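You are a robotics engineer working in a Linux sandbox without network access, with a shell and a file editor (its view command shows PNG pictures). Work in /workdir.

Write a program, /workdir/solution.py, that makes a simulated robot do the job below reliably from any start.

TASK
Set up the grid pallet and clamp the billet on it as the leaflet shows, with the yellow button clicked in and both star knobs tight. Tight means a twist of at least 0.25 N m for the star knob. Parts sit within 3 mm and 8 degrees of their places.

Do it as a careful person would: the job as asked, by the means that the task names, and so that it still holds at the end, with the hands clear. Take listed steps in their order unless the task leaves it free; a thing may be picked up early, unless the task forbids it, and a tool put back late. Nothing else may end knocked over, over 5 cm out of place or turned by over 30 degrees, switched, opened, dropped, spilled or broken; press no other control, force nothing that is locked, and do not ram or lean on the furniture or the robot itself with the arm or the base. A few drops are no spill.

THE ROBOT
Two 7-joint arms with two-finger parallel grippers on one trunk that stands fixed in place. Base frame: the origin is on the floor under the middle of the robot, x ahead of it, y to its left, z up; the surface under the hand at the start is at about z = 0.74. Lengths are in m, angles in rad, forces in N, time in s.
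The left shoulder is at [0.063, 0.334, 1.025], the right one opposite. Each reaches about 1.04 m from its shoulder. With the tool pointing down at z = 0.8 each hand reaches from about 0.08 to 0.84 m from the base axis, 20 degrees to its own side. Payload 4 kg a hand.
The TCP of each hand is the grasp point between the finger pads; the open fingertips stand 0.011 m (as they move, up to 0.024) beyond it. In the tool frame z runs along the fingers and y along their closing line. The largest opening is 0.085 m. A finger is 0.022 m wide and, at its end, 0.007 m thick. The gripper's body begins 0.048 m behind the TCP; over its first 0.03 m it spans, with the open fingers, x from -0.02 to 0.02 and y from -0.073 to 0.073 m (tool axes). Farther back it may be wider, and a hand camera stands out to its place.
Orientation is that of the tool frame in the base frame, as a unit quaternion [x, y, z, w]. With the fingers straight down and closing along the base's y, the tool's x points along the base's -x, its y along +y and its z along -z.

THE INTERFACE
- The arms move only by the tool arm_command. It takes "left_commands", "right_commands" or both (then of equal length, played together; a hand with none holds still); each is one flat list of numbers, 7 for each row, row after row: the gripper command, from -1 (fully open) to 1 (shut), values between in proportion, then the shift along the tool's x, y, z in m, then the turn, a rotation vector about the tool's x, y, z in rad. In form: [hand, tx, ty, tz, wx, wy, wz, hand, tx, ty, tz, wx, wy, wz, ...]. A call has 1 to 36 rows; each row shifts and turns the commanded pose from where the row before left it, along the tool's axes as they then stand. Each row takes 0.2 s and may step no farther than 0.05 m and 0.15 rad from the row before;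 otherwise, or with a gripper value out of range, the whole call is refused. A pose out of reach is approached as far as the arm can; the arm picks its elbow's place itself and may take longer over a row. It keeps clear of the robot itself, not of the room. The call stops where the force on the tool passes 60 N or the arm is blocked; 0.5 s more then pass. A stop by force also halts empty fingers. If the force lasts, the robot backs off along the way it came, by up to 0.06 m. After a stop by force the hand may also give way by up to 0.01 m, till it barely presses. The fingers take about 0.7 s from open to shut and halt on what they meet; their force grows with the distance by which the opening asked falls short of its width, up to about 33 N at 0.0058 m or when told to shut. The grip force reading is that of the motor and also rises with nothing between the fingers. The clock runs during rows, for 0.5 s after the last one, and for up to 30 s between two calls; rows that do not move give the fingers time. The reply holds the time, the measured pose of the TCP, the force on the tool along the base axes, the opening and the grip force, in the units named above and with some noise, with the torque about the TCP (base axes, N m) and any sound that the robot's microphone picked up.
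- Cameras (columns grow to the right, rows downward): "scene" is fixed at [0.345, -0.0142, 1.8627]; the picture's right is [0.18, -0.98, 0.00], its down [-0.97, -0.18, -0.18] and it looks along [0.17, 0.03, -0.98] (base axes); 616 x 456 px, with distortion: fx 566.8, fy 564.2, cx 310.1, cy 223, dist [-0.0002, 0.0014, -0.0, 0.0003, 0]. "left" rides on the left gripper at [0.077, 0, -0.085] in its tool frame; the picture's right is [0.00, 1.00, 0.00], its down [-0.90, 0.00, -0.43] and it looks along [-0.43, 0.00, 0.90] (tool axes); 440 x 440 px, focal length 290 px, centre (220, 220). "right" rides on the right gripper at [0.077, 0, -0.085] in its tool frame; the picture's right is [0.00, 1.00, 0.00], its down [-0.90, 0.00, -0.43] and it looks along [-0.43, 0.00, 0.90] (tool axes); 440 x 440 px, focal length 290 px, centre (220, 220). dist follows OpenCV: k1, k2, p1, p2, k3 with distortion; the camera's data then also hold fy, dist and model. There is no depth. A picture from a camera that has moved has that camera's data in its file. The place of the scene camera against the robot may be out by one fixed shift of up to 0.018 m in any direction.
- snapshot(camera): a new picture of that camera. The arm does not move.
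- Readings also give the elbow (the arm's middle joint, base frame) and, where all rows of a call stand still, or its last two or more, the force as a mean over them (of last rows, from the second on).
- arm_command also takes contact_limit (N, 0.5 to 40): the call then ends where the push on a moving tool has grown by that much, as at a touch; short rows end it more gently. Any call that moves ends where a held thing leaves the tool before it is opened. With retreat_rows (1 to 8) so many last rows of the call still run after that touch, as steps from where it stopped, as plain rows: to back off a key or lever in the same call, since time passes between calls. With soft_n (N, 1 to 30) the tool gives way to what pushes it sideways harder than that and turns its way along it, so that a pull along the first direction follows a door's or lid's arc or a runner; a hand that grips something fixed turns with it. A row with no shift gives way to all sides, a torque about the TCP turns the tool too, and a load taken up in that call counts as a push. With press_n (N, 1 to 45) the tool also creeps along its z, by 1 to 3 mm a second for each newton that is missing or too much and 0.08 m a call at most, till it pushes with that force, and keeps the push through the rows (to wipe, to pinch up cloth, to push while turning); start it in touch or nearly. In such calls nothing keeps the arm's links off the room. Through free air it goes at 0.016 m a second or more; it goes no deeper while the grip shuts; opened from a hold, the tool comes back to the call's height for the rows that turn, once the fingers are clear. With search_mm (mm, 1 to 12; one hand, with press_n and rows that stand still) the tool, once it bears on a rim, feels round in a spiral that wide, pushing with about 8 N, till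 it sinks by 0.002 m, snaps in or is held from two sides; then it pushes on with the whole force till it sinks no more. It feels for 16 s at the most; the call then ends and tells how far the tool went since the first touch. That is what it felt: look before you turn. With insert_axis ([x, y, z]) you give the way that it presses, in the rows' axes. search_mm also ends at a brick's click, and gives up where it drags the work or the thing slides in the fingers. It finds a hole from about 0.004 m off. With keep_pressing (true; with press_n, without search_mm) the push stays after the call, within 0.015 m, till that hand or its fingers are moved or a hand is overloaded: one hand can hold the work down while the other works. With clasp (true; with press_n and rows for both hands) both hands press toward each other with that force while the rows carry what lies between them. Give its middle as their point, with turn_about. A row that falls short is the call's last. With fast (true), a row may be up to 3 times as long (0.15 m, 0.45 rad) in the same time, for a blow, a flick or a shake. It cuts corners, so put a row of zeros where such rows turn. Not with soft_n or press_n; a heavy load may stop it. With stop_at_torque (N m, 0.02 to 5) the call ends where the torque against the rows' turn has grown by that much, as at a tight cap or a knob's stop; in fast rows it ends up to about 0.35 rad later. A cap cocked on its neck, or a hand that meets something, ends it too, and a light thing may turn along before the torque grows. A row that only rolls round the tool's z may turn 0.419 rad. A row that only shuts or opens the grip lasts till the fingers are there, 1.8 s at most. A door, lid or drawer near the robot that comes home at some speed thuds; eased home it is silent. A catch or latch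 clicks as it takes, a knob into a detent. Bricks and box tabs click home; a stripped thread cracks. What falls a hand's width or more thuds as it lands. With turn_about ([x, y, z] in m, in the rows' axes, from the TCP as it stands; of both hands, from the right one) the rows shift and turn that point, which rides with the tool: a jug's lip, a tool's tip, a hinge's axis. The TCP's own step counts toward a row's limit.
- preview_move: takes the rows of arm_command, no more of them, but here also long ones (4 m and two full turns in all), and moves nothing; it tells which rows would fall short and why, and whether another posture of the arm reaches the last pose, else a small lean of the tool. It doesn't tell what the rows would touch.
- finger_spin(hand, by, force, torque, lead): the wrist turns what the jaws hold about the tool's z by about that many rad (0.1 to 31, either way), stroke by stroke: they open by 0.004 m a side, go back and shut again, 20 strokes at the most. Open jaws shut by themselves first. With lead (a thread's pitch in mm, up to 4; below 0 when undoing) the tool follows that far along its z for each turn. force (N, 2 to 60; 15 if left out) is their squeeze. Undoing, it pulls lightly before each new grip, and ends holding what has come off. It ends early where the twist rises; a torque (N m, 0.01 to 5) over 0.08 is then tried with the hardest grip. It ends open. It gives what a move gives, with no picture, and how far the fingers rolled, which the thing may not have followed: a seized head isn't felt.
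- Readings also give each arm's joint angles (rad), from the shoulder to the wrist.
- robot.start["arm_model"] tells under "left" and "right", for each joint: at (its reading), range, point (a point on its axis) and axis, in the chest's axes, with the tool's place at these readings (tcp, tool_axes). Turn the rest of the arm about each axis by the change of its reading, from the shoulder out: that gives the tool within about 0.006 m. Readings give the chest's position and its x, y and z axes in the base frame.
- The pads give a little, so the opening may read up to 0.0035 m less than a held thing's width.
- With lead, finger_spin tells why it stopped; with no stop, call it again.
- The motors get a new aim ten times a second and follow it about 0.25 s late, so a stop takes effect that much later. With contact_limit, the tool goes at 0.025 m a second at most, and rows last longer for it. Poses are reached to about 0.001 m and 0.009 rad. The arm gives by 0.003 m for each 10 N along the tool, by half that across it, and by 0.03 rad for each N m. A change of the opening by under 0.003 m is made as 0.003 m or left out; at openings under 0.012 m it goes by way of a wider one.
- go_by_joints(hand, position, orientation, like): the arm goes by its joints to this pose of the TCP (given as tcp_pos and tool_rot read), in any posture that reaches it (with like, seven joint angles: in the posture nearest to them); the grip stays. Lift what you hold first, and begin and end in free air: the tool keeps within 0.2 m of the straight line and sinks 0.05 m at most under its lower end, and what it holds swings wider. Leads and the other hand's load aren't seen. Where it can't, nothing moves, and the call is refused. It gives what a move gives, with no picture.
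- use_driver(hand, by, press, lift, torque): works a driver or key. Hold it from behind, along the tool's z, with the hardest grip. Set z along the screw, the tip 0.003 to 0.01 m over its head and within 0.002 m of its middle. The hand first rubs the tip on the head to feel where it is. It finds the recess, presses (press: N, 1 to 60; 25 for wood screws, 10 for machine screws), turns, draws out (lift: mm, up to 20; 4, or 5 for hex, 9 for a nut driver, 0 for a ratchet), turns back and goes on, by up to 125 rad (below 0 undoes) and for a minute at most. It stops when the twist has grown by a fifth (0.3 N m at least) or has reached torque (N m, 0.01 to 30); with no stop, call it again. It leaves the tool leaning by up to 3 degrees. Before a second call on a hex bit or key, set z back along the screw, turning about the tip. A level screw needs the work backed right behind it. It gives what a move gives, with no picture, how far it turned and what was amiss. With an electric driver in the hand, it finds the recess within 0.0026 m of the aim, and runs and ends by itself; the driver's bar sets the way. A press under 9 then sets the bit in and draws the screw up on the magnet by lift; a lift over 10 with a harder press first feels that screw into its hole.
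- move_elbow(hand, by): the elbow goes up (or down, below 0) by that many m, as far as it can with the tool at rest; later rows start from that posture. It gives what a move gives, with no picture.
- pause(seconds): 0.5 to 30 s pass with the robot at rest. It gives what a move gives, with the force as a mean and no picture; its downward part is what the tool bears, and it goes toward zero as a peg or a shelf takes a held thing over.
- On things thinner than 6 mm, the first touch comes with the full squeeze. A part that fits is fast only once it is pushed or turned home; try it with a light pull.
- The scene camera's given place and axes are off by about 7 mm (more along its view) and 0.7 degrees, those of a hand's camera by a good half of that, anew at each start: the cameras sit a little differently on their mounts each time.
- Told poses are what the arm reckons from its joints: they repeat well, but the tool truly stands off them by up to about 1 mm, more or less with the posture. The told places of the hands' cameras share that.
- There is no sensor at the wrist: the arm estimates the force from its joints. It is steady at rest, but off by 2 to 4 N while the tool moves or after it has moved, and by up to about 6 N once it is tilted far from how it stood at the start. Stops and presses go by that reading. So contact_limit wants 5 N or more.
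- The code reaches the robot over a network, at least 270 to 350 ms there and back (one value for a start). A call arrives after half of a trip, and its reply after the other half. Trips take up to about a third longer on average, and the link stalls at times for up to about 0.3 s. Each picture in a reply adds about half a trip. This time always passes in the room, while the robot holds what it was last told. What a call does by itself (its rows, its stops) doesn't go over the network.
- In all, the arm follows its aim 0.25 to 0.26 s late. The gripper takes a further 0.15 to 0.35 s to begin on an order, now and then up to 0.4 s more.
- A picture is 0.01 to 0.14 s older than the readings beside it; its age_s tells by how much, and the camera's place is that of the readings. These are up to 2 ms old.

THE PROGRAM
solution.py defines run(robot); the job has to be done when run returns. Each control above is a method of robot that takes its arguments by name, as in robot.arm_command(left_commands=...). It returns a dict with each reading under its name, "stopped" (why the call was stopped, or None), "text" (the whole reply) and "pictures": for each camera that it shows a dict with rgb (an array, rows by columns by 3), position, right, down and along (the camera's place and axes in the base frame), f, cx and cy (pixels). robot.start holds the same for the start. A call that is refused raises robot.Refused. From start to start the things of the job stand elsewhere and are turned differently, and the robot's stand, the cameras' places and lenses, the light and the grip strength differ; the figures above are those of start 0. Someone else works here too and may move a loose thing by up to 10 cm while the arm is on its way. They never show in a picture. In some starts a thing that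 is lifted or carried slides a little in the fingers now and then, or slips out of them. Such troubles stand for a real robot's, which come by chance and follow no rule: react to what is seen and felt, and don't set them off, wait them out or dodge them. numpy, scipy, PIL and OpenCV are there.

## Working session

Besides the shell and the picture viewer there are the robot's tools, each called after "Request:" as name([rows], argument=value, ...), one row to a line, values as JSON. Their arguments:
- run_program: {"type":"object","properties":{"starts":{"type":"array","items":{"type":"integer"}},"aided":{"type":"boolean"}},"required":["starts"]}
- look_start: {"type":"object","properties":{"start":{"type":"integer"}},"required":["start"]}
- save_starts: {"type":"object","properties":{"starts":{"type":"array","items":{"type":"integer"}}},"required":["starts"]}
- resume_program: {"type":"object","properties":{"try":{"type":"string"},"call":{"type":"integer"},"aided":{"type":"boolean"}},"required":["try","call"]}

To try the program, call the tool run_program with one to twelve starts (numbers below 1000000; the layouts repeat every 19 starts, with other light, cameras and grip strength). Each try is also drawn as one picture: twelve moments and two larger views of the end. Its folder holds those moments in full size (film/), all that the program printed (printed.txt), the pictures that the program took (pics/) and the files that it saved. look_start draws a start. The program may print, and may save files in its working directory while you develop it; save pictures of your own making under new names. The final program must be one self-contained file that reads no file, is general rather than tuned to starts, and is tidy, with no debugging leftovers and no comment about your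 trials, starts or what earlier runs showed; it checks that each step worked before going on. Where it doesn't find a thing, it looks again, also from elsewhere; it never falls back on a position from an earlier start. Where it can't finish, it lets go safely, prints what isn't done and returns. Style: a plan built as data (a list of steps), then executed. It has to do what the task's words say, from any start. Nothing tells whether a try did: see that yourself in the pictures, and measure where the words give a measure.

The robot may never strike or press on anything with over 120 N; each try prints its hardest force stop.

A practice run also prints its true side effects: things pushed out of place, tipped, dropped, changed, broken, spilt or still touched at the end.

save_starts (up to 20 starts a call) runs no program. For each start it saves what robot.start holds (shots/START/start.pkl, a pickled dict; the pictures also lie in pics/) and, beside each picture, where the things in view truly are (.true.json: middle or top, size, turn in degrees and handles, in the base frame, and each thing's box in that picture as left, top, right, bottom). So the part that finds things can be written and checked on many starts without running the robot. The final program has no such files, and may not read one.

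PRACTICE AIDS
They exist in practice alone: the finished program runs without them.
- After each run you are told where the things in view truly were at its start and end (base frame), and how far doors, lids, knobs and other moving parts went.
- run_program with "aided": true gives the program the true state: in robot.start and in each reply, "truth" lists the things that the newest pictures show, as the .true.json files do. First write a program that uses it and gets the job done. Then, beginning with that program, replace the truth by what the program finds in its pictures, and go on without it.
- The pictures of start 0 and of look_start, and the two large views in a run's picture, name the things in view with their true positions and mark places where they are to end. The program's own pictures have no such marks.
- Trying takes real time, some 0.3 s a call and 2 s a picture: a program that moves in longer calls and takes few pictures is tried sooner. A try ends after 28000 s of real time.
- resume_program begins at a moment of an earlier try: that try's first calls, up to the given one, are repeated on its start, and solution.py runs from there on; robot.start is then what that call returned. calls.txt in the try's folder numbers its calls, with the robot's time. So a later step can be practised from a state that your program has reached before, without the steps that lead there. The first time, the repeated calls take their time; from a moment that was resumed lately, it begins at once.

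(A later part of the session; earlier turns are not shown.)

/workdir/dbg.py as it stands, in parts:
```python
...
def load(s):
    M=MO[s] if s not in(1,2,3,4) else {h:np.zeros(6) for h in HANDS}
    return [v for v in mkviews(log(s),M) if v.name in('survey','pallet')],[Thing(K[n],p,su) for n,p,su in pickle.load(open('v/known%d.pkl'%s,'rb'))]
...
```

View /workdir/v/a.png

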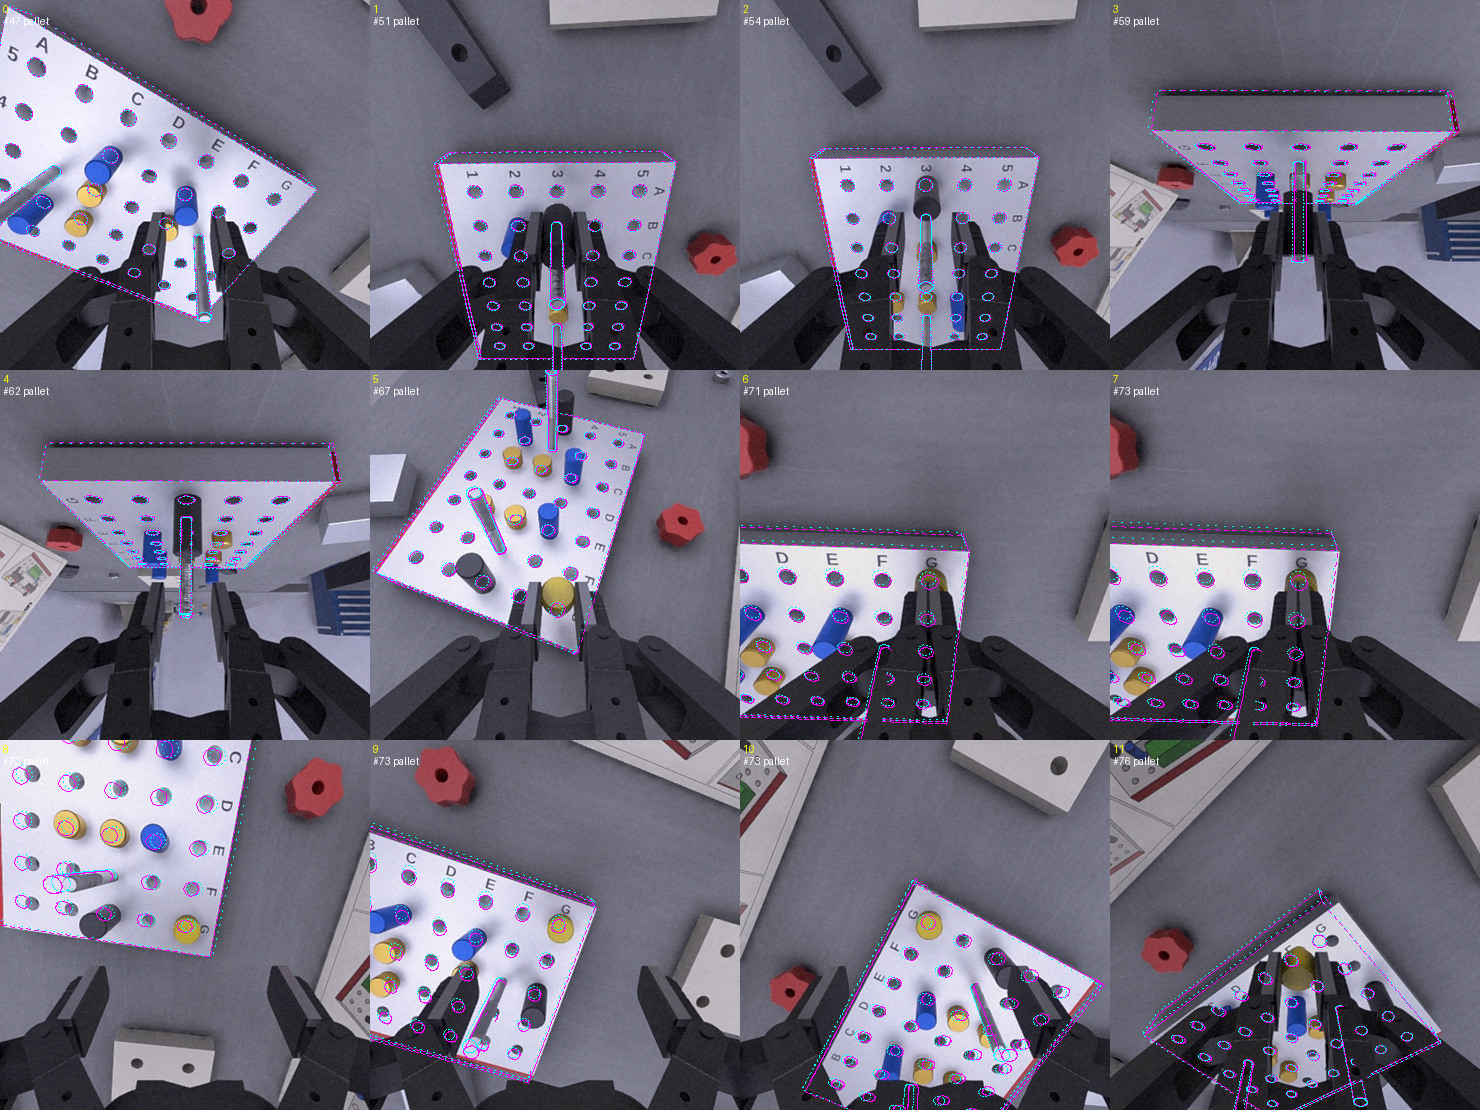

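```bash
cd /workdir; export OMP_NUM_THREADS=1 OPENBLAS_NUM_THREADS=1; python3 - <<'E'
import pickle,numpy as np
np.set_printoptions(precision=4,suppress=True)
for s in ['00','08b','09','09b','09c','09d','99']:
    st=pickle.load(open('runs/015_start2/state%s.pkl'%s,'rb')); p=st['things'][0][1]; print(s,p[:3,3],np.degrees(np.arctan2(p[1,0],p[0,0])),p[2,:2], st.get('call'))
E
sed -n '442,500p' runs/015_start2/log.txt | cut -c1-190 | grep -v travel; cat src/c_view3.py | sed -n '60,214p'
```

```text
00 [ 0.5703 -0.0745  0.7649] -92.24179611517276 [-0.0006 -0.0025] 38
08b [ 0.5712 -0.0746  0.7649] -92.30283051313938 [ 0.0002 -0.003 ] 228
09 [ 0.5694 -0.074   0.7644] -92.35134179002335 [ 0.0006 -0.0008] 258
09b [ 0.5692 -0.0753  0.7648] -92.57938531835485 [-0.0021  0.0081] 296
09c [ 0.5696 -0.0736  0.7639] -92.21616620584824 [-0.0009 -0.0013] 344
09d [ 0.5707 -0.0755  0.7638] -92.36812021933447 [-0.0003 -0.0007] 381
99 [ 0.5707 -0.0755  0.7638] -92.36812021933447 [-0.0003 -0.0007] None
   c296 t575 r n1 {'contact_limit': 20} err [ 0.2 -0.1  0.3] [  2 -11   4] F [-1.  2.  2.] w85.2 q [ 0.8  0.9 -0.7  1.3  0.4  1.   1.2] 
   c elbow [ 0.548  0.838 -0.264  1.288 -0.     1.011  1.485]
   c298 t580 r n8  err [-0.8 -1.3 -0.6] [ 3 -3  5] F [0. 2. 1.] w85.2 q [ 0.7  0.2 -0.   1.6 -0.2  1.1  0.8] 
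   c300 t584 r n6  err [ 0.3  1.  -0.9] [ 3 -3  5] F [-1.  1.  1.] w85.2 q [ 0.3 -0.  -0.2  1.9 -0.   1.   0.1] 
   c302 t587 r n6  err [ 0.2 -1.3 -1.5] [ 5 -1  5] F [-0.  1.  3.] w85.2 q [-0.1  0.1 -0.5  1.7  0.3  1.1 -0.8] 
   c elbow [-0.099  0.133 -0.543  1.752  0.288  1.047 -0.75 ]
   c305 t592 r n6  err [-0.6 -0.7  1.8] [ 5 -3  3] F [-2.  0.  3.] w85.2 q [-0.1  0.5 -0.5  1.3  0.5  1.1 -0.7] 
   c elbow [-0.278  0.506 -0.187  1.255  0.312  1.016 -0.541]
   c308 t596 r n6  err [-1.2  0.2  1.6] [ 2 -3  0] F [-0.  1.  2.] w85.2 q [ 0.2  0.4 -0.2  1.4  0.1  0.9 -0. ] 
   c310 t600 r n6  err [ 0.1 -0.8  0.6] [ 5 -3  3] F [-1.  0.  4.] w85.2 q [ 0.6  0.6 -0.2  1.2 -0.   1.   0.4] 
   c312 t605 r n14  err [ 1.   1.4 -3. ] [ 0 -6  5] F [-0. -0.  2.] w85.2 q [-0.2  0.2 -0.5  1.6  0.2  1.2 -0.3] 
   c313 t608 l n4  err [-0.6  0.  -0. ] [-2 -3  0] F [-0. -2.  0.] w85.2 q [ 0.3  0.   0.   1.8 -0.1  1.   0.3] 
   c315 t610 l n6  err [-0.1 -0.2  0.9] [-2 -1  2] F [ 1. -2. -0.] w85.2 q [-0.1  0.1 -0.3  1.8  0.1  1.  -0.4] 
   c317 t614 l n5  err [0.3 1.4 1.6] [-2 -1  2] F [ 1. -2.  1.] w85.2 q [-0.5  0.3 -0.4  1.5  0.4  1.2 -1. ] 
   c319 t617 l n6  err [-0.2  0.8  0.3] [ 0 -1  0] F [ 1. -3. -1.] w85.2 q [-0.4  0.7 -0.3  1.   0.5  1.2 -0.8] 
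   c321 t619 l n5  err [-0.4 -0.4  0.3] [-3 -3 -3] F [ 1. -3. -1.] w85.2 q [ 0.   0.5 -0.4  1.3  0.4  1.  -0.4] 
   c323 t622 l n6  err [0.4 1.4 0. ] [-2 -3  0] F [ 1. -3. -1.] w85.2 q [ 0.5  0.5 -0.5  1.3  0.2  0.9  0. ] 
   c elbow [ 0.337  0.456 -0.234  1.354  0.051  0.925  0.126]
   c326 t628 l n8  err [ 0.8 -1.  -0.9] [-3 -7  3] F [ 1. -2. -1.] w85.2 q [ 0.6  0.2 -0.1  1.6 -0.   1.2  0.2] 
HOP c326 button G5 right last cost 3.5 from [ 0.626 -0.164  0.766] [-2.  1.  0.] to [ 0.634 -0.162  0.764] [-42.  -0.  -0.] w20
   c elbow [-0.178  0.236 -0.518  1.649  0.162  1.189 -0.337]
   c328 t643 r n12  err [ 0.9 -1.2  1.7] [ 5 -7  0] F [1. 1. 3.] w28.4 q [ 0.5  0.7 -0.3  1.6  0.2  0.6  0.2] 
   c330 t646 r n2  err [ 0.5  0.4 -0.1] [  4 -10  -2] F [0. 2. 1.] w28.4 q [ 0.4  0.9 -0.2  1.3  0.2  1.   0.2] 
 fit#74 sight button s0.85 d [ 0.6 -3.5 -0.4] r [-0.6  0.9 72.8]
   c332 t648 r n4 {'contact_limit': 7} err [-0.6 -0.2  0.2] [ 2 -7 -1] F [1. 2. 1.] w28.4 q [ 0.4  0.9 -0.2  1.3  0.2  1.   0.2] 
   c333 t650 r n3 {'contact_limit': 7} err [ 0.2  0.2 -0.7] [ 2 -7 -1] F [0. 1. 3.] w28.4 q [ 0.4  0.9 -0.2  1.3  0.2  1.   0.2] 
   c334 t652 r n1  err [0.3 1.1 0.3] [ 4 -7 -1] F [0. 3. 2.] w19.6 q [ 0.4  0.9 -0.2  1.3  0.2  1.   0.2] 
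   c335 t653 r n3  err [-3.5  0.5 -4.4] [-5  3 -1] F [ -2.   5. -13.] w19.6 q [ 0.4  0.9 -0.2  1.3  0.2  1.   0.2] 
   c336 t655 r n2  err [ 3.5 -1.2  5.6] [  8 -10  -2] F [-1.  1. -1.] w20.0 q [ 0.4  0.9 -0.2  1.3  0.2  1.   0.2] heard: pop
   c337 t657 r n5  err [ 0.   0.2 -0.7] [0 1 3] F [1. 1. 1.] w20.0 q [ 0.5  0.9 -0.4  1.1  0.3  1.1  0.8] 
 fit#75 held button s0.66 d [0.2 0.1 0. ] r [-0.   0.7  0. ]
 fit#76 pallet pallet s0.26 d [-2.4  0.9 -1.5] r [-0.  -0.   0.1]
MISHAP the pallet isn't where it was
   c339 t659 r n1 {'contact_limit': 20} err [-0.2 -0.  -0.3] [0 1 5] F [1. 1. 2.] w20.0 q [ 0.5  0.9 -0.4  1.1  0.3  1.1  0.8] 
   c340 t661 r n5  err [-0.2  0.5 -0.3] [1 1 2] F [1. 0. 0.] w20.0 q [ 0.4  0.9 -0.2  1.3  0.2  1.   0.2] 
 fit#77 held button s0.65 d [-0.   0.1 -0.1] r [-0.   0.6  0. ]
   c342 t664 r n8 {'contact_limit': 6} err [ 0.6 -0.2 13. ] [1 3 0] F [-1.  1.  3.] w20.0 q [ 0.4  0.9 -0.2  1.3  0.2  1.   0.2] row 7 (right hand): touch
   c343 t665 r n1  err [ 0.3 -0.3 -0.4] [1 5 0] F [-2.  1.  2.] w28.8 q [ 0.4  0.9 -0.2  1.3  0.2  1.   0.2] 
   c344 t666 r n2  err [-0.5 -0.3 -0.2] [1 3 0] F [-1.  1.  1.] w28.8 q [ 0.4  0.9 -0.2  1.2  0.2  1.1  0.2] 
   c345 t670 r n10  err [-0.3 -0.5  0.6] [ 1 -1  6] F [-0.  1.  2.] w85.2 q [ 0.9  0.2 -0.3  1.6 -0.1  1.1  0.7] 
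     block((-112, 112), (-85, -82.2), (-PALLET_HEIGHT, 0), RED, 6)]
    + [rod(4, 0, 70, STEEL, (0, 0), *GRID[name]) for name in STUDS],
    [hole(5.1, 0, BRIGHT, *GRID[name]) for name in GRID if name not in STUDS]),
    1, [UPRIGHT], 1, (BRIGHT, 25, 90))
LEAFLET = Kind("leaflet", Shape([extruded([(0, 4), (1, 4), (162, 283), (161, 283)], 210, STEEL, 8),
                                 rod(1, 0, 4, STEEL)]),
               1, [UPRIGHT], 1, (BRIGHT, 100, 120))
BIG_RACK = Kind("big rack", rack(70, 46, [(x, y) for x in (-48, 0, 48) for y in (-24, 24)]),
                2, [UPRIGHT], 2, (BRIGHT, 24, 45))
SMALL_RACK = Kind("small rack", rack(50, 30, [(-30, 6), (30, 6)]), 1, [UPRIGHT], 1, (BRIGHT, 24, 45))
BILLET = Kind("billet", Shape([block((-51.4, 51.4), (-29, 29), (0, 23.5), METAL, 4)]),
              1, [UPRIGHT, (90, 0)], 2, (BRIGHT, 24, 45), (ACROSS, FLATWISE), [UPRIGHT])
JAW = Kind("side jaw", Shape(
    [block((-41.7, 41.7), (-9.6, 19.6), (0.3, 27.7), GREEN), block((-40, 40), (19.6, 23), (14, 27), STEEL)]
    + [rod(4.8, -PEG, 0.3, STEEL, (1.5, 0), x) for x in (-PITCH, PITCH)]),
    1, [(-78, 0), (-34, 0), (90, 0), (180, 0), UPRIGHT], 1, (GREEN, 18, 30),
    (ENDWISE, FLATWISE), [(-78, 0), (-34, 0), (90, 0)])
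KNOB = Kind("star knob", Shape([loft([star(7), star(21.5)], RED, inset=1.5), rod(10, 0, 7, STEEL)],
                               [hole(4.3, 21.5, BRIGHT)]), 2, [UPRIGHT, FLIPPED, LYING], 6, (RED, 18, 18))
PIN = Kind("stop pin", pegged(7.75, 30, BLUE, 0.8), 3, [UPRIGHT, LYING, FLIPPED], 0, (BLUE, 24, 10), PEG_HANDLES)
PAD = Kind("rest pad", pegged(9.0, 12, BRASS, 1.0), 4, [UPRIGHT, LYING, (0, 68), FLIPPED], 0, (YELLOW, 15, 10), PEG_HANDLES)
BUTTON = Kind("button", pegged(9.8, 14.8, YELLOW, 1.0, YELLOW), 1, [UPRIGHT, LYING, (0, 65), FLIPPED], 0, (YELLOW, 15, 10), PEG_HANDLES)
STRAP = Kind("strap clamp", Shape([extruded([(-42, 0), (34, 0), (34, 6), (21.5, 13.5), (-42, 13.5)], 12, BLACK)],
                                  [hole(4.9, 13.5, BRIGHT), hole(4.9, 0, BRIGHT, facing=-1)]),
             2, [UPRIGHT, FLIPPED, (90, 0), (-90, 0)], 1, (BLACK, 15, 16), (ENDWISE, ACROSS, FLATWISE), [UPRIGHT, (90, 0), (-90, 0)])
POST = Kind("heel post", pegged(8.8, 36, BLACK, 0.8), 2, [UPRIGHT, LYING, FLIPPED], 0, (BLACK, 15, 16), PEG_HANDLES)
WASHER = Kind("washer", Shape([rod(10.8, 0, 8.6, METAL)], [hole(4.7, 8.6, BRIGHT), hole(4.7, 0, BRIGHT, facing=-1)]),
              2, [UPRIGHT, LYING], 0, (BLACK, 8.6, 4), steady_rests=[UPRIGHT])

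# They are searched for in this order, so that no kind takes the place of a larger look-alike.
FLAT_TOPS = (PALLET, BIG_RACK, SMALL_RACK, BILLET)
KINDS = (PALLET, LEAFLET, BIG_RACK, SMALL_RACK, BILLET, JAW, KNOB, PIN, BUTTON, PAD, STRAP, POST, WASHER)


@dataclass(eq=False)
class Thing:
    kind: Kind
    pose: np.ndarray
    support: float = 1.0
    placed: bool = False

    @property
    def shape(self):
        return self.kind.shape

    @property
    def centre(self):
        return apply(self.pose, self.shape.centre)

    @property
    def corners(self):
        return apply(self.pose, self.shape.corners)

    @property
    def top(self):
        return apply(self.pose, self.shape.solids[0].corners)[:, 2].max()

    def holds(self, point, margin):
        local = apply(inv(self.pose), point)
        return any((solid.core[:, :3] @ local + solid.core[:, 3]).max() < margin for solid in self.shape.solids)


# ---------------------------------------------------------------- finding things

MAP_STEP = 2 * MM
MAP = np.stack(np.meshgrid(np.arange(0.18, 1.0, MAP_STEP), np.arange(-0.72, 0.62, MAP_STEP), [TABLE_Z],
                           indexing="ij"), -1)[:, :, 0].astype(np.float32)
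FOUND, SURE = 0.5, 0.64
DEBUG = 0  #DEV


def spots(kind, views, known):
    """Places where the views show a spot of the kind's paint and size that no known thing explains."""
    paint, height, size = kind.spot
    see_through = () if kind in (*FLAT_TOPS, LEAFLET, WASHER) else FLAT_TOPS
    total, count = np.zeros((2, *MAP.shape[:2]), np.float32)
    for view in views:
        explained = np.zeros((view.size, view.size), np.uint8)
        for thing in known:
            for solid in thing.shape.solids if thing.kind not in see_through else ():
                view.cover(explained, apply(thing.pose, solid.corners))
        pixels = view.pixels(apply(inv(view.camera) @ flat(0, 0, height * MM), MAP)).astype(np.float32)
        grey = view.sample(GREY, pixels)
        if paint.channel == GREY:
            value = paint.sign * np.log(grey).clip(-0.8, 0 if see_through else 0.6)
        else:
            value = view.sample(paint.channel, pixels) / (grey + 0.3)
        usable = np.isfinite(value) & (cv2.remap(explained, pixels, None, cv2.INTER_NEAREST) == 0)
        total += np.where(usable, value, 0)
        count += usable
    mean, seen = total / np.maximum(count, 1), (count > 0).astype(np.float32)

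    def average(width):
        sigma = width * MM / MAP_STEP
        return cv2.GaussianBlur(mean, (0, 0), sigma) / (cv2.GaussianBlur(seen, (0, 0), sigma) + 0.2)

    strength = average(size / 2) - (average(1.4 * size) if size < 20 else 0)
    peaks = (strength > 0.04) & (strength == cv2.dilate(strength, np.ones((7, 7))))
    return MAP[peaks][np.argsort(-strength[peaks])] + Z * height * MM


def next_spot(kind, views, known, tried, spacing):
    """The strongest spot on the table that lies apart from those tried, or None."""
    for point in spots(kind, views, known):
        offset = point - known[0].centre if known else np.zeros(3)
        if -0.29 < offset[0] < 0.45 and abs(offset[1]) < 0.59:
            if all(np.linalg.norm(point - old) > spacing for old in tried):
                return point
    return None


def best_views(point, views):
    """The views that show a point, the closest and most central first."""
    def awkwardness(view):
        local = apply(inv(view.camera), point)
        return np.linalg.norm(local) ** 3 / local[2] ** 2
    return sorted((view for view in views if view.shows(point)), key=awkwardness)[:6]


def recognise(kind, point, views, known, radius=None):
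    """The thing of this kind that best explains the views near a point, on the table or on something."""
    if kind is not LEAFLET:
        views = best_views(point, views)
    radius = radius or 0.55 * kind.shape.radius + 0.006
    under = [thing for thing in known if kind not in FLAT_TOPS and thing.kind in (*FLAT_TOPS, STRAP, WASHER)
             and thing.holds(np.r_[point[:2], thing.top - 2 * MM], 0.02)]
    floors = {TABLE_Z} | {round(thing.top - sunk * MM, 3) for thing in under for sunk in (0, PEG)}
    best = Match(flat(*point), 0.0, -np.inf)
    for floor in sorted(floors, key=lambda floor: abs(floor - TABLE_Z)):
        if views and floor >= TABLE_Z and best.support < SURE:
            poses = [pose for pose in kind.rest_poses(*point[:2], floor) if kind is not LEAFLET or pose[0, 0] > 0.9]
            match = search(kind.shape, poses, views, radius, known)
            if 0.35 < match.support < FOUND and len(views) > 1:
                leaning = fit(kind.shape, match.pose, views, FREE, others=known)
                match = leaning if leaning.support > match.support + 0.12 else match
            centre = apply(match.pose, kind.shape.centre)
            if DEBUG: print(kind.name,point,floor,len(views),centre,round(match.pose[2,2],2),round(match.support,2),round(match.evidence))  #DEV
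            if match.evidence > best.evidence and not any(other.holds(centre, 0.002) for other in known):
                best = match
    return Thing(kind, best.pose, best.support)


def find_missing(kind, views, known):
    """Adds to the known things those of a kind that are lacking and that the views show."""
    lacking = kind.count - sum(thing.kind is kind for thing in known)
    tried, found = [], []
    while len(tried) < 3 * lacking + 10 and sum(thing.support > SURE for thing in found) < lacking:
        point = next_spot(kind, views, known + found, tried, 0.008)
        if point is None:
            break
        tried.append(point)
        thing = recognise(kind, point, views, known + found)
        if thing.support > FOUND:
            found.append(thing)
    known += sorted(found, key=lambda thing: -thing.support)[:lacking]
```

```bash
cd /workdir; python3 - <<'E'
import pickle,numpy as np
for s in ['00','05','08b','09','09b','09c','09d']:
    st=pickle.load(open('runs/015_start2/state%s.pkl'%s,'rb')); p=st['things'][0][1]; print(s,abs(p[:3,:3].T@p[:3,:3]-np.eye(3)).max())
E
cat src/a_geom.py src/d_route.py
```

```text
00 4.440892098500626e-16
05 8.59315907320024e-09
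08b 0.00016915346574575274
09 0.004577210570749557
09b 0.13123433194236522
09c 0.27970697474186657
09d 0.6377189656408149
"""Sets up the grid pallet and clamps the billet on it, as the leaflet shows.

The hand cameras find the parts by fitting their shapes to the pictures. Each
step of PLAN is then done by one or more pick-and-place hops, which are checked
for reach and clearance beforehand and by a look afterwards.
"""
from contextlib import suppress
from dataclasses import dataclass
from functools import cache, cached_property, partial
from itertools import product
from typing import NamedTuple

import cv2
import numpy as np
from scipy.spatial import ConvexHull
from scipy.spatial.transform import Rotation

MM = 0.001
X, Y, Z = np.eye(3)
HANDS = ("left", "right")
TABLE_Z = 0.74


# ---------------------------------------------------------------- geometry

def unit(v):
    return v / np.maximum(np.linalg.norm(v, axis=-1, keepdims=True), 1e-12)


def wrap(angle):
    return (angle + np.pi) % (2 * np.pi) - np.pi


def rot(vector):
    return Rotation.from_rotvec(vector).as_matrix()


def rotvec(matrix):
    return Rotation.from_matrix(matrix).as_rotvec()


def angle_between(a, b):
    return float(np.arccos(np.clip(unit(a) @ unit(b), -1, 1)))


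def turn_onto(a, b):
    """The least rotation that takes direction a to direction b."""
    axis = np.cross(a, b)
    if np.linalg.norm(axis) < 1e-9:
        axis = np.cross(a, Y if abs(a[1]) < 0.9 else X)
    return rot(unit(axis) * angle_between(a, b))


def frame(rotation=np.eye(3), position=(0, 0, 0)):
    pose = np.eye(4)
    pose[:3, :3], pose[:3, 3] = rotation, position
    return pose


def flat(x, y, z, yaw=0.0):
    return frame(rot(Z * yaw), (x, y, z))


def twist(v):
    return frame(rot(v[3:6]), v[:3])


def inv(pose):
    return frame(pose[:3, :3].T, -pose[:3, :3].T @ pose[:3, 3])


def apply(pose, points):
    return points @ pose[:3, :3].T + pose[:3, 3]


def shifted(pose, shift):
    return frame(pose[:3, :3], pose[:3, 3] + shift)


def yaw_of(pose):
    return float(np.arctan2(pose[1, 0], pose[0, 0]))


def tool_rotation(yaw, tilt, roll=0.0):
    """Yaw 0 has the camera on the far side; a positive tilt brings the camera on top."""
    return rot(Z * yaw) @ rot(X * roll) @ rot(-Y * tilt) @ np.diag([1.0, -1.0, -1.0])


def tool_angles(rotation):
    yaw, roll, pitch = Rotation.from_matrix(rotation @ np.diag([1.0, -1.0, -1.0])).as_euler("ZXY")
    return np.array([yaw, -pitch, roll])




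# ---------------------------------------------------------------- grips and hops

HOP_COST = 3.0


class Grips(NamedTuple):
    poses: np.ndarray       # of the tool, in the part's frame
    widths: np.ndarray
    costs: np.ndarray


def pinches(shape, body, axis, signs, angles):
    """The grips on a body of a shape that close along an axis: from all round it, with all parts of the pads."""
    closing, reach = np.eye(3)[axis], body[:, axis]
    faces = [body[abs(reach - end) < 0.1 * MM] + closing * (np.ptp(reach) / 2 + reach.min() - end)
             for end in (reach.min(), reach.max())]
    low, high = np.maximum(*(face.min(0) for face in faces)), np.minimum(*(face.max(0) for face in faces))
    contact = np.stack(np.meshgrid(*(np.linspace(a, b, 1 + round(abs(b - a) / MM)) for a, b in zip(low, high))), -1).reshape(-1, 3)
    width = np.ptp(reach) + 0.5 * MM
    tip = fingertip(width)
    for sign, angle in product(signs, angles):
        approach = rot(closing * angle) @ (-Z if axis < 2 else X)
        rotation = np.array([np.cross(sign * closing, approach), sign * closing, approach]).T
        spread = np.ptp(contact @ approach)
        for aside, depth in product(np.arange(-8, 9, 4) * MM, np.arange(5.5 * MM, spread + 7 * MM, MM + spread / 10)):
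            pose = frame(rotation, (low + high) / 2 + rotation @ [aside, 0, depth - spread / 2 - tip])
            x, _, z = apply(inv(pose), contact).T
            held = np.c_[x, z][(abs(x) < 9.5 * MM) & (z < tip - MM) & (z > tip - 30 * MM)]
            x, y, z = apply(inv(pose), shape.edges[:, :3]).T
            in_the_way = ((z < -0.065) | (z < tip - 0.044) & (abs(x) < 0.022)
                          | (abs(y) > width / 2) & (abs(x) < 0.0125) & (z < tip + 1.5 * MM))
            if len(held) >= 5 and not in_the_way.any():
                middle = held.mean(0)
                lever = np.linalg.norm(held - middle, axis=1).mean()
                off_centre = np.linalg.norm(middle - apply(inv(pose), shape.solids[0].corners.mean(0))[::2])
                yield pose, width, 0.5 * (2.5 * MM / lever) ** 2 + 0.3 * (middle[0] / (8 * MM)) ** 2 + (off_centre / (15 * MM)) ** 2


@cache
def grips_of(kind):
    grips = []
    for solids, axis, cost in kind.handles:
        body = np.concatenate([kind.shape.solids[index].corners for index in solids])
        signs = (1, -1) if kind.symmetry == 1 or axis == 2 else (1,)
        angles = np.arange(1 if axis == 2 and not kind.symmetry else 36) * np.pi / 18
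        grips += [(pose, width, own + cost) for pose, width, own in pinches(kind.shape, body, axis, signs, angles)]
    return Grips(*map(np.array, zip(*grips)))


def spins_of(kind):
    count = kind.symmetry or 36
    return np.array([flat(0, 0, 0, 2 * np.pi * index / count) for index in range(count)])


def alike(tools, tool):
    """Which poses of the tool are much like that one, but for their height."""
    apart = tools - tool
    return (np.linalg.norm(apart[:, :3, :3], axis=(1, 2)) < 0.6) & (np.linalg.norm(apart[:, :2, 3], axis=1) < 0.02)


class Station:
    """A pose in which a part is picked up or put down, and what each hand's grips cost there.

    The costs leave out the things around until it is checked. Where the fingers lack room, the part
    may be let go a drop above it. Shunned are poses of the tool that have failed.
    """

    def __init__(self, kind, pose, shunned, cost=0.0, drop=0.0, usable=True):
        self.grips, self.cost, self.checked = grips_of(kind), cost, False
        poses, drops = zip(*product(pose @ spins_of(kind), sorted({0.0, drop})))
        tools = np.array(poses)[None] @ self.grips.poses[:, None]
        tools[..., 2, 3] += drops
        tilts, rolls = np.arccos(-tools[..., 2, 2].clip(-1, 1)), abs(tools[..., 2, 1])
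        options = np.nonzero((tilts < 1.15) & (rolls < 0.16) & np.reshape(usable, (-1, 1)))
        self.grip, self.tools, self.poses, self.drops = options[0], tools[options], np.array(poses)[options[1]], np.array(drops)[options[1]]
        common = 1.2 * tilts[options] ** 2 + 10 * rolls[options] + 0.6 * (-self.tools[:, 2, 0]).clip(0) + 0.9 * (self.drops > 0) + 150 * self.drops
        for old in shunned:
            common += 2 * alike(self.tools, old)
        self.costs = common + np.array([
            np.maximum(*(strain(posture(hand, flat(0, 0, rise) @ self.tools)) for rise in (0, 0.07))) for hand in HANDS])
        self.tabulate(0.7)

    def tabulate(self, doubt):
        """The least cost of putting down and of picking up, for each hand and grip."""
        tables = np.full((2, len(HANDS), len(self.grips.widths)), np.inf)
        for table, costs in zip(tables, (self.costs, np.where(self.drops > 0, np.inf, self.costs))):
            for row, values in zip(table, costs):
                np.minimum.at(row, self.grip, values + doubt)
        self.putting, self.picking = tables.reshape(2, -1)

    def check(self, relief):
        widths = self.grips.widths[self.grip]
        for width in set(widths):
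            some = (widths == width) & np.isfinite(self.costs).any(0)
            self.costs[:, some] += relief.crowding(self.tools[some], width)
        self.checked = True
        self.tabulate(0)

    def best(self, hand_index, grip):
        """Of the part's like poses here, the one that suits a grip best, and the drop."""
        index = np.where(self.grip == grip, self.costs[hand_index], np.inf).argmin()
        return self.poses[index], self.drops[index]


@dataclass
class Hop:
    hand: str
    grip: np.ndarray        # the tool's pose in the part's frame
    width: float
    source: np.ndarray      # the part's poses
    target: np.ndarray
    drop: float
    last: bool
    cost: float             # of all hops up to the goal


def first_hop(source, goal, stops, relief, most=4):
    """The first hop of the cheapest way from source to goal, or None."""
    stations, grips = [source, goal, *stops], source.grips
    while True:
        putting = np.array([station.putting + station.cost for station in stations])
        picking = np.array([station.picking for station in stations]) + np.tile(grips.costs, len(HANDS)) + HOP_COST
        to_go, ways = np.where(np.arange(len(stations)) == 1, 0, np.inf), {1: []}
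        for _ in range(most):
            onward = putting + to_go[:, None]
            totals = picking + onward.min(0)
            choices = totals.argmin(1)
            targets = onward.argmin(0)[choices]
            ways |= {index: [(choices[index], targets[index])] + ways[targets[index]]
                     for index in np.flatnonzero(totals.min(1) < to_go)}
            to_go = np.minimum(to_go, totals.min(1))
        if 0 not in ways:
            return None
        unchecked = [station for station in (source, *(stations[index] for _, index in ways[0])) if not station.checked]
        if not unchecked:
            break
        unchecked[0].check(relief)
    (hand_index, grip), target = divmod(ways[0][0][0], len(grips.widths)), stations[ways[0][0][1]]
    return Hop(HANDS[hand_index], grips.poses[grip], grips.widths[grip], source.best(hand_index, grip)[0],
               *target.best(hand_index, grip), target is goal, to_go[0])


def free_places(kind, pallet, relief):
    """Well-spread places on the table with room for a part and the fingers."""
    room = cv2.distanceTransform((relief.heights[0] <= TABLE_Z + MM).astype(np.uint8), cv2.DIST_L2, 3) * MM
    places = MAP[::8, ::8].reshape(-1, 3)
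    offsets = places - pallet.centre
    places = places[(offsets[:, 0] > -0.2) & (offsets[:, 0] < 0.15) & (abs(offsets[:, 1]) < 0.4) & (places[:, 0] > 0.3)]
    room = room[tuple(relief.cells(places).T)] - kind.shape.radius
    chosen = []
    for index in np.argsort(-room.clip(None, 0.07) + 0.03 * np.linalg.norm(places - pallet.centre, axis=1)):
        if room[index] > 0.015 and all(np.linalg.norm(places[index] - place) > 0.13 for place in chosen):
            chosen.append(places[index])
    return chosen[:10]


def stops_for(kind, pallet, relief, shunned):
    """The stations where a part may be put down on its way, to be gripped anew."""
    return [Station(kind, pose, shunned, 1 - pose[2, 2] + np.linalg.norm(place - pallet.centre), 8 * MM * (kind.symmetry == 0 and pose[2, 2] < 0.5))
            for place in free_places(kind, pallet, relief)
            for pose in kind.rest_poses(*place[:2], TABLE_Z, kind.steady_rests, 12)]
```

```bash
cd /workdir; cat src/c_view.py src/c_view2.py; sed -n 1,58p src/c_view3.py; grep -h -o "the commanded pose[^|]*" runs/*/log.txt runs/*/printed.txt | sort | uniq -c | sort -rn | head -5
```

```text
# ---------------------------------------------------------------- pictures

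CAMERA = frame(np.array([[0, -0.9026, -0.4305], [1, 0, 0], [0, -0.4305, 0.9026]]), (0.077, 0, -0.085))


class View:
    """A picture of a hand's camera, with the camera's place on the tool and the opening of the fingers."""

    def __init__(self, picture, lens, mount, opening=None):
        axes = np.array([picture["right"], picture["down"], picture["along"]]).T
        self.told = frame(Rotation.from_matrix(axes).as_matrix(), picture["position"])
        self.tool = self.told @ inv(frame(CAMERA[:3, :3], lens))
        self.picture, self.lens, self.mount, self.opening = picture, lens, mount, opening
        self.focal, self.centre = picture["f"], np.array([picture["cx"], picture["cy"]]) - 0.5
        self.size = len(picture["rgb"])

    @cached_property
    def layers(self):
        """Brightness and the depth of each colour, one below the other; what the gripper hides is blank."""
        rgb = cv2.GaussianBlur(self.picture["rgb"].astype(np.float32), (0, 0), 0.6) + 1
        blank = np.ones(rgb.shape[:2], np.uint8)
        blank[1:-1, 1:-1] = 0
        for corners in () if self.opening is None else gripper(self.opening)[:PIECES_IN_VIEW]:
            self.cover(blank, apply(self.tool, corners))
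        seen = rgb[blank == 0]
        r, g, b = np.moveaxis(rgb / np.median(seen / seen.mean(1, keepdims=True), axis=0), 2, 0)
        layers = np.stack([(r + g + b) / 3, b - np.maximum(r, g), g - np.maximum(r, b),
                           r - g - abs(g - b), np.minimum(r, g) - b]).clip(0)
        layers /= np.median(layers[GREY][blank == 0])
        layers[:, blank > 0] = np.nan
        return layers.reshape(-1, rgb.shape[1])

    @property
    def camera(self):
        return self.told @ twist(self.mount)

    def pixels(self, local):
        return local[..., :2] / np.maximum(local[..., 2:], 0.01) * self.focal + self.centre

    def cover(self, mask, corners):
        outline = cv2.convexHull(self.pixels(apply(inv(self.camera), corners)).astype(np.int32))
        cv2.fillConvexPoly(mask, outline, 1)
        cv2.polylines(mask, [outline], True, 1, 4)

    def sample(self, channel, pixels):
        pixels = pixels.astype(np.float32).clip(0, self.size - 1)
        rows = pixels[..., 1] + np.float32(self.size) * np.asarray(channel, np.float32)
        return cv2.remap(self.layers, pixels[..., 0], rows, cv2.INTER_LINEAR)

    def shows(self, point):
        return bool(np.isfinite(self.sample(GREY, self.pixels(apply(inv(self.camera), point))[None, None])))


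def hidden(points, eye, shape, pose):
    """Which points the shape hides from the eye."""
    points, eye = apply(inv(pose), points), apply(inv(pose), eye)
    result = np.zeros(len(points), bool)
    for solid in shape.solids:
        near = points @ solid.core[:, :3].T + solid.core[:, 3]
        far = solid.core[:, :3] @ eye + solid.core[:, 3]
        crossing = near / (near - far + 1e-12)
        enter = np.where(near > far, crossing, 0).max(1)
        leave = np.where(near > far, 1, crossing).min(1)
        result |= np.maximum(enter, 0) < leave
    return result


class Contour:
    """The edges of a shape that a view should show, in the camera's axes and as pixels."""

    def __init__(self, view, shape, pose, others=(), most=2000):
        camera = view.camera
        eye = apply(inv(pose), camera[:3, 3])
        edges = shape.edges
        rays = eye - edges[:, :3]
        front_a, front_b = (edges[:, 6:9] * rays).sum(1) > 0, (edges[:, 9:12] * rays).sum(1) > 0
        crease = front_a & front_b & ((edges[:, 6:9] * edges[:, 9:12]).sum(1) < 0.75)
        index = np.flatnonzero((front_a != front_b) | crease)
        stride = 1 + len(index) // most
        index = index[::stride]
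        points = apply(pose, edges[index, :3])
        clear = ~hidden(points, camera[:3, 3], shape, pose)
        sight = unit(apply(pose, shape.centre) - camera[:3, 3])
        for other in others:
            offset = other.centre - camera[:3, 3]
            if np.linalg.norm(offset - sight * (offset @ sight)) < other.shape.radius + 1.3 * shape.radius:
                clear &= ~hidden(points, camera[:3, 3], other.shape, other.pose)
        self.index = index[clear]
        edges, self.crease = edges[self.index], crease[self.index]
        relative = inv(camera) @ pose
        self.points = apply(relative, edges[:, :3])
        across = np.cross(unit(self.points), edges[:, 3:6] @ relative[:3, :3].T)
        outward = (edges[:, 6:9] + edges[:, 9:12]) @ relative[:3, :3].T
        self.across = unit(across) * np.sign((across * outward).sum(1, keepdims=True))
        self.pixels, self.normals = view.pixels(self.points), unit(self.across[:, :2])
        scale = view.focal / np.maximum(self.points[:, 2], 0.01)
        self.gain = scale / np.linalg.norm(self.across[:, :2], axis=1).clip(0.1)
        upper = np.maximum(edges[:, 6:9] @ pose[2, :3], edges[:, 9:12] @ pose[2, :3]) > 0.8
        bend = 1 - (edges[:, 6:9] * edges[:, 9:12]).sum(1)
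        salience = np.where(upper, 1, edges[:, 16]) * np.where(self.crease & (edges[:, 16] == 1), 0.4 * bend, 1)
        self.weights = stride * edges[:, 12] * np.linalg.norm(across, axis=1) * scale * salience
        self.exactness = edges[:, 15]
        self.channels = np.where(self.crease, GREY, edges[:, 13])[:, None]
        self.signs = np.where(self.crease, 0, edges[:, 14])[:, None]
        self.view = view

    def sample(self, pixels):
        return self.view.sample(GREY, pixels) + 0.3, self.view.sample(self.channels, pixels)

    def contrast(self, grey_in, paint_in, grey_out, paint_out):
        """The step in brightness or in depth of colour, counted in the sense that the paint asks for."""
        steps = np.where(self.channels == GREY, 2 * (grey_in - grey_out) / (grey_in + grey_out),
                         paint_in / grey_in - paint_out / grey_out)
        return np.where(self.signs == 0, abs(steps), (steps * self.signs).clip(0))

    def find_edges(self, reach):
        """For each sample the distance to the likeliest edge in pixels, and the trust in it."""
        offsets = np.arange(-np.ceil(reach) - 2, np.ceil(reach) + 2.1, 0.5)
        grey, paint = self.sample(self.pixels[:, None] + self.normals[:, None] * offsets[:, None])
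        wide = self.contrast(grey[:, :-8], paint[:, :-8], grey[:, 8:], paint[:, 8:])
        narrow = self.contrast(grey[:, 2:-6], paint[:, 2:-6], grey[:, 6:-2], paint[:, 6:-2])
        contrast = np.nan_to_num(np.where(self.channels == GREY, narrow, 0.7 * wide))
        slope = np.hypot(grey[:, 1:-5] - grey[:, 5:-1], (paint[:, 1:-5] - paint[:, 5:-1]) * (self.channels != GREY))
        before, here, after = slope[:, :-2], slope[:, 1:-1], slope[:, 2:]
        offsets = offsets[4:-4]
        peak = (here >= before) & (here > after)
        best = (peak * np.sqrt(contrast) * np.exp(-0.7 * (offsets / reach) ** 2)).argmax(1)
        before, here, after, peak, contrast = (a[np.arange(len(best)), best] for a in (before, here, after, peak, contrast))
        distance = offsets[best] + np.where(peak, 0.25 * (after - before) / (2 * here - before - after).clip(1e-6), 0)
        self.weights = self.weights * np.isfinite(wide[:, len(offsets) // 2])
        return distance, peak * contrast ** 2 / (contrast ** 2 + 0.07 ** 2)


SLIDE = np.diag([0.01, 0.01, 0.001, 0.002, 0.002, 0.3])
FREE = np.diag([0.01, 0.01, 0.005, 0.15, 0.15, 0.3])
BEARINGS = np.array([[np.cos(angle), np.sin(angle)] for angle in np.arange(6) * np.pi / 6])
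MOUNT_SPREAD = np.array([0.004, 0.004, 0.008, 0.01, 0.01, 0.01])
FINGER_WEIGHT = 20


@dataclass
class Match:
    pose: np.ndarray
    support: float          # the share of the expected edges that the pictures show, the worst bearing counting half
    evidence: float         # their length, less a part of that of all expected edges


def measure_edges(contour, reach):
    """For each sample the distance to its edge, the trust in that edge, and its weight in a fit."""
    distance, trust = contour.find_edges(reach)
    spread = 1.8 + 30 * (0.25 * MM * contour.gain) ** 2
    return distance, trust, contour.weights * contour.exactness * trust / spread / (1 + (2.5 * distance / reach) ** 2)


def fit(shape, pose, views, freedom=SLIDE, reaches=(4, 3, 2, 1.5), others=(), mount=None, fingers=None):
    """Moves a shape onto its edges in the views.

    The rows of freedom are the likely shifts and turns about its centre. A camera's mount is fitted along,
    and is then also held by a view of the fingers.
    """
    centre, start = apply(pose, shape.centre), pose
    count = len(freedom)
    state = np.r_[np.zeros(count), [] if mount is None else mount / MOUNT_SPREAD]
    for reach in reaches:
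        normal, gradient = np.eye(len(state)), -state
        found, total = np.zeros(len(BEARINGS)), np.full(len(BEARINGS), 8.0)
        contours = [Contour(view, shape, pose, others) for view in views]
        for contour in contours + ([Contour(fingers, FINGER_PADS, fingers.tool)] if fingers else []):
            if not len(contour.index):
                continue
            distance, trust, weights = measure_edges(contour, reach)
            camera = contour.view.camera
            across = contour.across @ camera[:3, :3].T
            slopes = np.c_[across, np.cross(apply(camera, contour.points) - centre, across)] @ freedom.T
            if contour.view is fingers:
                slopes, weights = 0 * slopes, FINGER_WEIGHT * weights
            if mount is not None:
                slopes = np.c_[slopes, -np.c_[contour.across, np.cross(contour.points, contour.across)] * MOUNT_SPREAD]
            slopes *= contour.gain[:, None]
            normal += slopes.T @ (slopes * weights[:, None])
            gradient = gradient + slopes.T @ (weights * distance)
            slack = (0.7 + 0.4 * MM * contour.gain) / contour.exactness ** 0.3
            shares = contour.weights[:, None] * (unit(across[:, :2]) @ BEARINGS.T) ** 2
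            found += (trust * np.exp(-0.5 * (distance / slack) ** 2)) @ shares
            total += shares.sum(0)
        state = state + np.linalg.solve(normal, gradient)
        move = state[:count] @ freedom
        pose = frame(rot(move[3:]), centre + move[:3]) @ shifted(start, -centre)
        if mount is not None:
            mount[:] = state[count:] * MOUNT_SPREAD
    support = (found.sum() / total.sum() + (found / total).min()) / 2
    return Match(pose, support, (support - 0.45) * total.mean())


def view_of_fingers(views):
    """The mean of views with the fingers wide open: they stay sharp in it, and all else fades."""
    last = views[-1]
    rgb = np.mean([view.picture["rgb"] for view in views if view.opening > FULL_OPENING - MM], axis=0)
    return View({**last.picture, "rgb": rgb}, last.lens, last.mount)


def fit_mount(views):
    """Fits how a camera sits on its gripper to where its views show the fingers."""
    fingers, tries = view_of_fingers(views), []
    for shift in product((-0.005, 0, 0.005), (-0.005, 0, 0.005), (-0.008, 0, 0.008)):
        fingers.mount = np.r_[shift, 0, 0, 0]
        match = fit(FINGER_PADS, fingers.tool, [], SLIDE, (10, 7, 5, 3, 2, 1.5), mount=fingers.mount, fingers=fingers)
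        tries.append((match.support, fingers.mount))
    views[-1].mount[:] = max(tries, key=lambda entry: entry[0])[1]


def resting(shape, rotation, x, y, floor):
    """The pose of a shape with its centre over (x, y) and its lowest point on a floor."""
    centre = rotation @ shape.centre
    return frame(rotation, (x - centre[0], y - centre[1], floor - (shape.corners @ rotation[2]).min()))


def search(shape, poses, views, radius, others=()):
    """Tries each pose at all places within a radius and fits the best of them."""
    step = np.clip(shape.radius / 20, 2 * MM, 8 * MM)
    ticks = np.arange(-(radius // step), radius // step + 1) * step
    shifts = np.array([(x, y, 0) for x in ticks for y in ticks if np.hypot(x, y) <= radius])
    ranked = []
    for pose in poses:
        found, total = np.zeros(len(shifts)), np.full(len(shifts), 15.0)
        for view in views[:3] if shape.radius < 0.1 else views:
            contour = Contour(view, shape, pose, others, most=90)
            if not len(contour.index):
                continue
            places = view.pixels(contour.points[:, None] + shifts @ view.camera[:3, :3])
            width = (contour.normals * (0.8 * step * view.focal / contour.points[:, 2:].clip(0.05)).clip(1.5))[:, None]
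            strength = contour.contrast(*contour.sample(places - width), *contour.sample(places + width))
            found += contour.weights @ np.nan_to_num(strength / (strength + 0.15))
            total += contour.weights @ (np.isfinite(strength) + 0.03)
        best = np.argmax(found / total)
        ranked.append((found[best] / total[best], shifted(pose, shifts[best])))
    ranked.sort(key=lambda entry: -entry[0])
    reaches = np.array([4, 3, 2, 1.5]) * (step / (2 * MM)) ** np.array([0.7, 0.5, 0.3, 0])
    return max((fit(shape, pose, views, SLIDE, reaches, others) for _, pose in ranked[:8]),
               key=lambda match: match.evidence)


# ---------------------------------------------------------------- the parts

PITCH, PEG, PALLET_HEIGHT = 30, 11, 25
GRID = {column + str(row + 1): np.array([(index - 3) * PITCH, (row - 2) * PITCH])
        for index, column in enumerate("ABCDEFG") for row in range(5)}
STUDS = ("B3", "F3")
UPRIGHT, FLIPPED, LYING = (0, 0), (0, 180), (0, 90)
# Ways to pinch a part: which of its solids, along which axis, and at what extra cost.
ENDWISE, ACROSS, FLATWISE = ([0], 0, 0.0), ([0], 1, 0.0), ([0], 2, 0.5)
PEG_HANDLES = (ACROSS, ([1], 1, 1.0), ([0, 1], 2, 1.0))


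@dataclass(eq=False)
class Kind:
    """A sort of thing. Its frame has z up as it is mounted, and the origin on its seat."""
    name: str
    shape: Shape
    count: int
    rests: list             # the turns (degrees about x, y) in which it can lie
    symmetry: int           # how many turns about z look alike; 0 for round things
    spot: tuple             # its paint, height and half width (mm) as seen from afar
    handles: tuple = (ACROSS,)
    steady_rests: tuple = (UPRIGHT, LYING)

    def rest_poses(self, x, y, floor, rests=None, steps=None):
        steps = steps or 12 * int(np.ceil(self.shape.radius / 0.02).clip(1, 6))
        poses = []
        for rest in rests or self.rests:
            turns = np.arange(steps) * 2 * np.pi / steps
            if sum(rest) % 180 == 0:
                turns = turns[:steps // self.symmetry] if self.symmetry else [0.0]
            tilt = rot(np.radians([*rest, 0]))
            poses += [resting(self.shape, rot(Z * turn) @ tilt, x, y, floor) for turn in turns]
        return poses


def pegged(radius, height, paint, chamfer=0.0, peg_paint=STEEL):
    return Shape([rod(radius, 0, height, paint, (0, chamfer)), rod(4.8, -PEG, 0, peg_paint, (1.5, 0))])


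def star(z):
    angles = np.arange(48) * np.pi / 24
    radii = 17.5 + 1.5 * np.cos(6 * angles)
    return np.c_[radii * np.cos(angles), radii * np.sin(angles), np.full(48, z)]


def extruded(profile, half_width, paint, spacing=2.5):
    return loft([[(x, y, z) for x, z in profile] for y in (half_width, -half_width)], paint, spacing)


def rack(half_length, half_width, holes):
    return Shape([block((-half_length, half_length), (-half_width, half_width), (0, 22), METAL, 5)],
                 [hole(5.5, 22, BRIGHT, x, y) for x, y in holes])


PALLET = Kind("pallet", Shape(
     23 the commanded pose now lies on the row's line, as far along as the tool got
     12 the commanded pose is now the measured one
      1 the commanded pose now lies on the row's line, as far along as the tool got F [-2.3, 0.9, 0.1] w 0.0 t 120.1 []
      1 the commanded pose now lies on the row's line, as far along as the tool got F [-0.6, 0.4, 0.9] w 0.0 t 110.8 []
```

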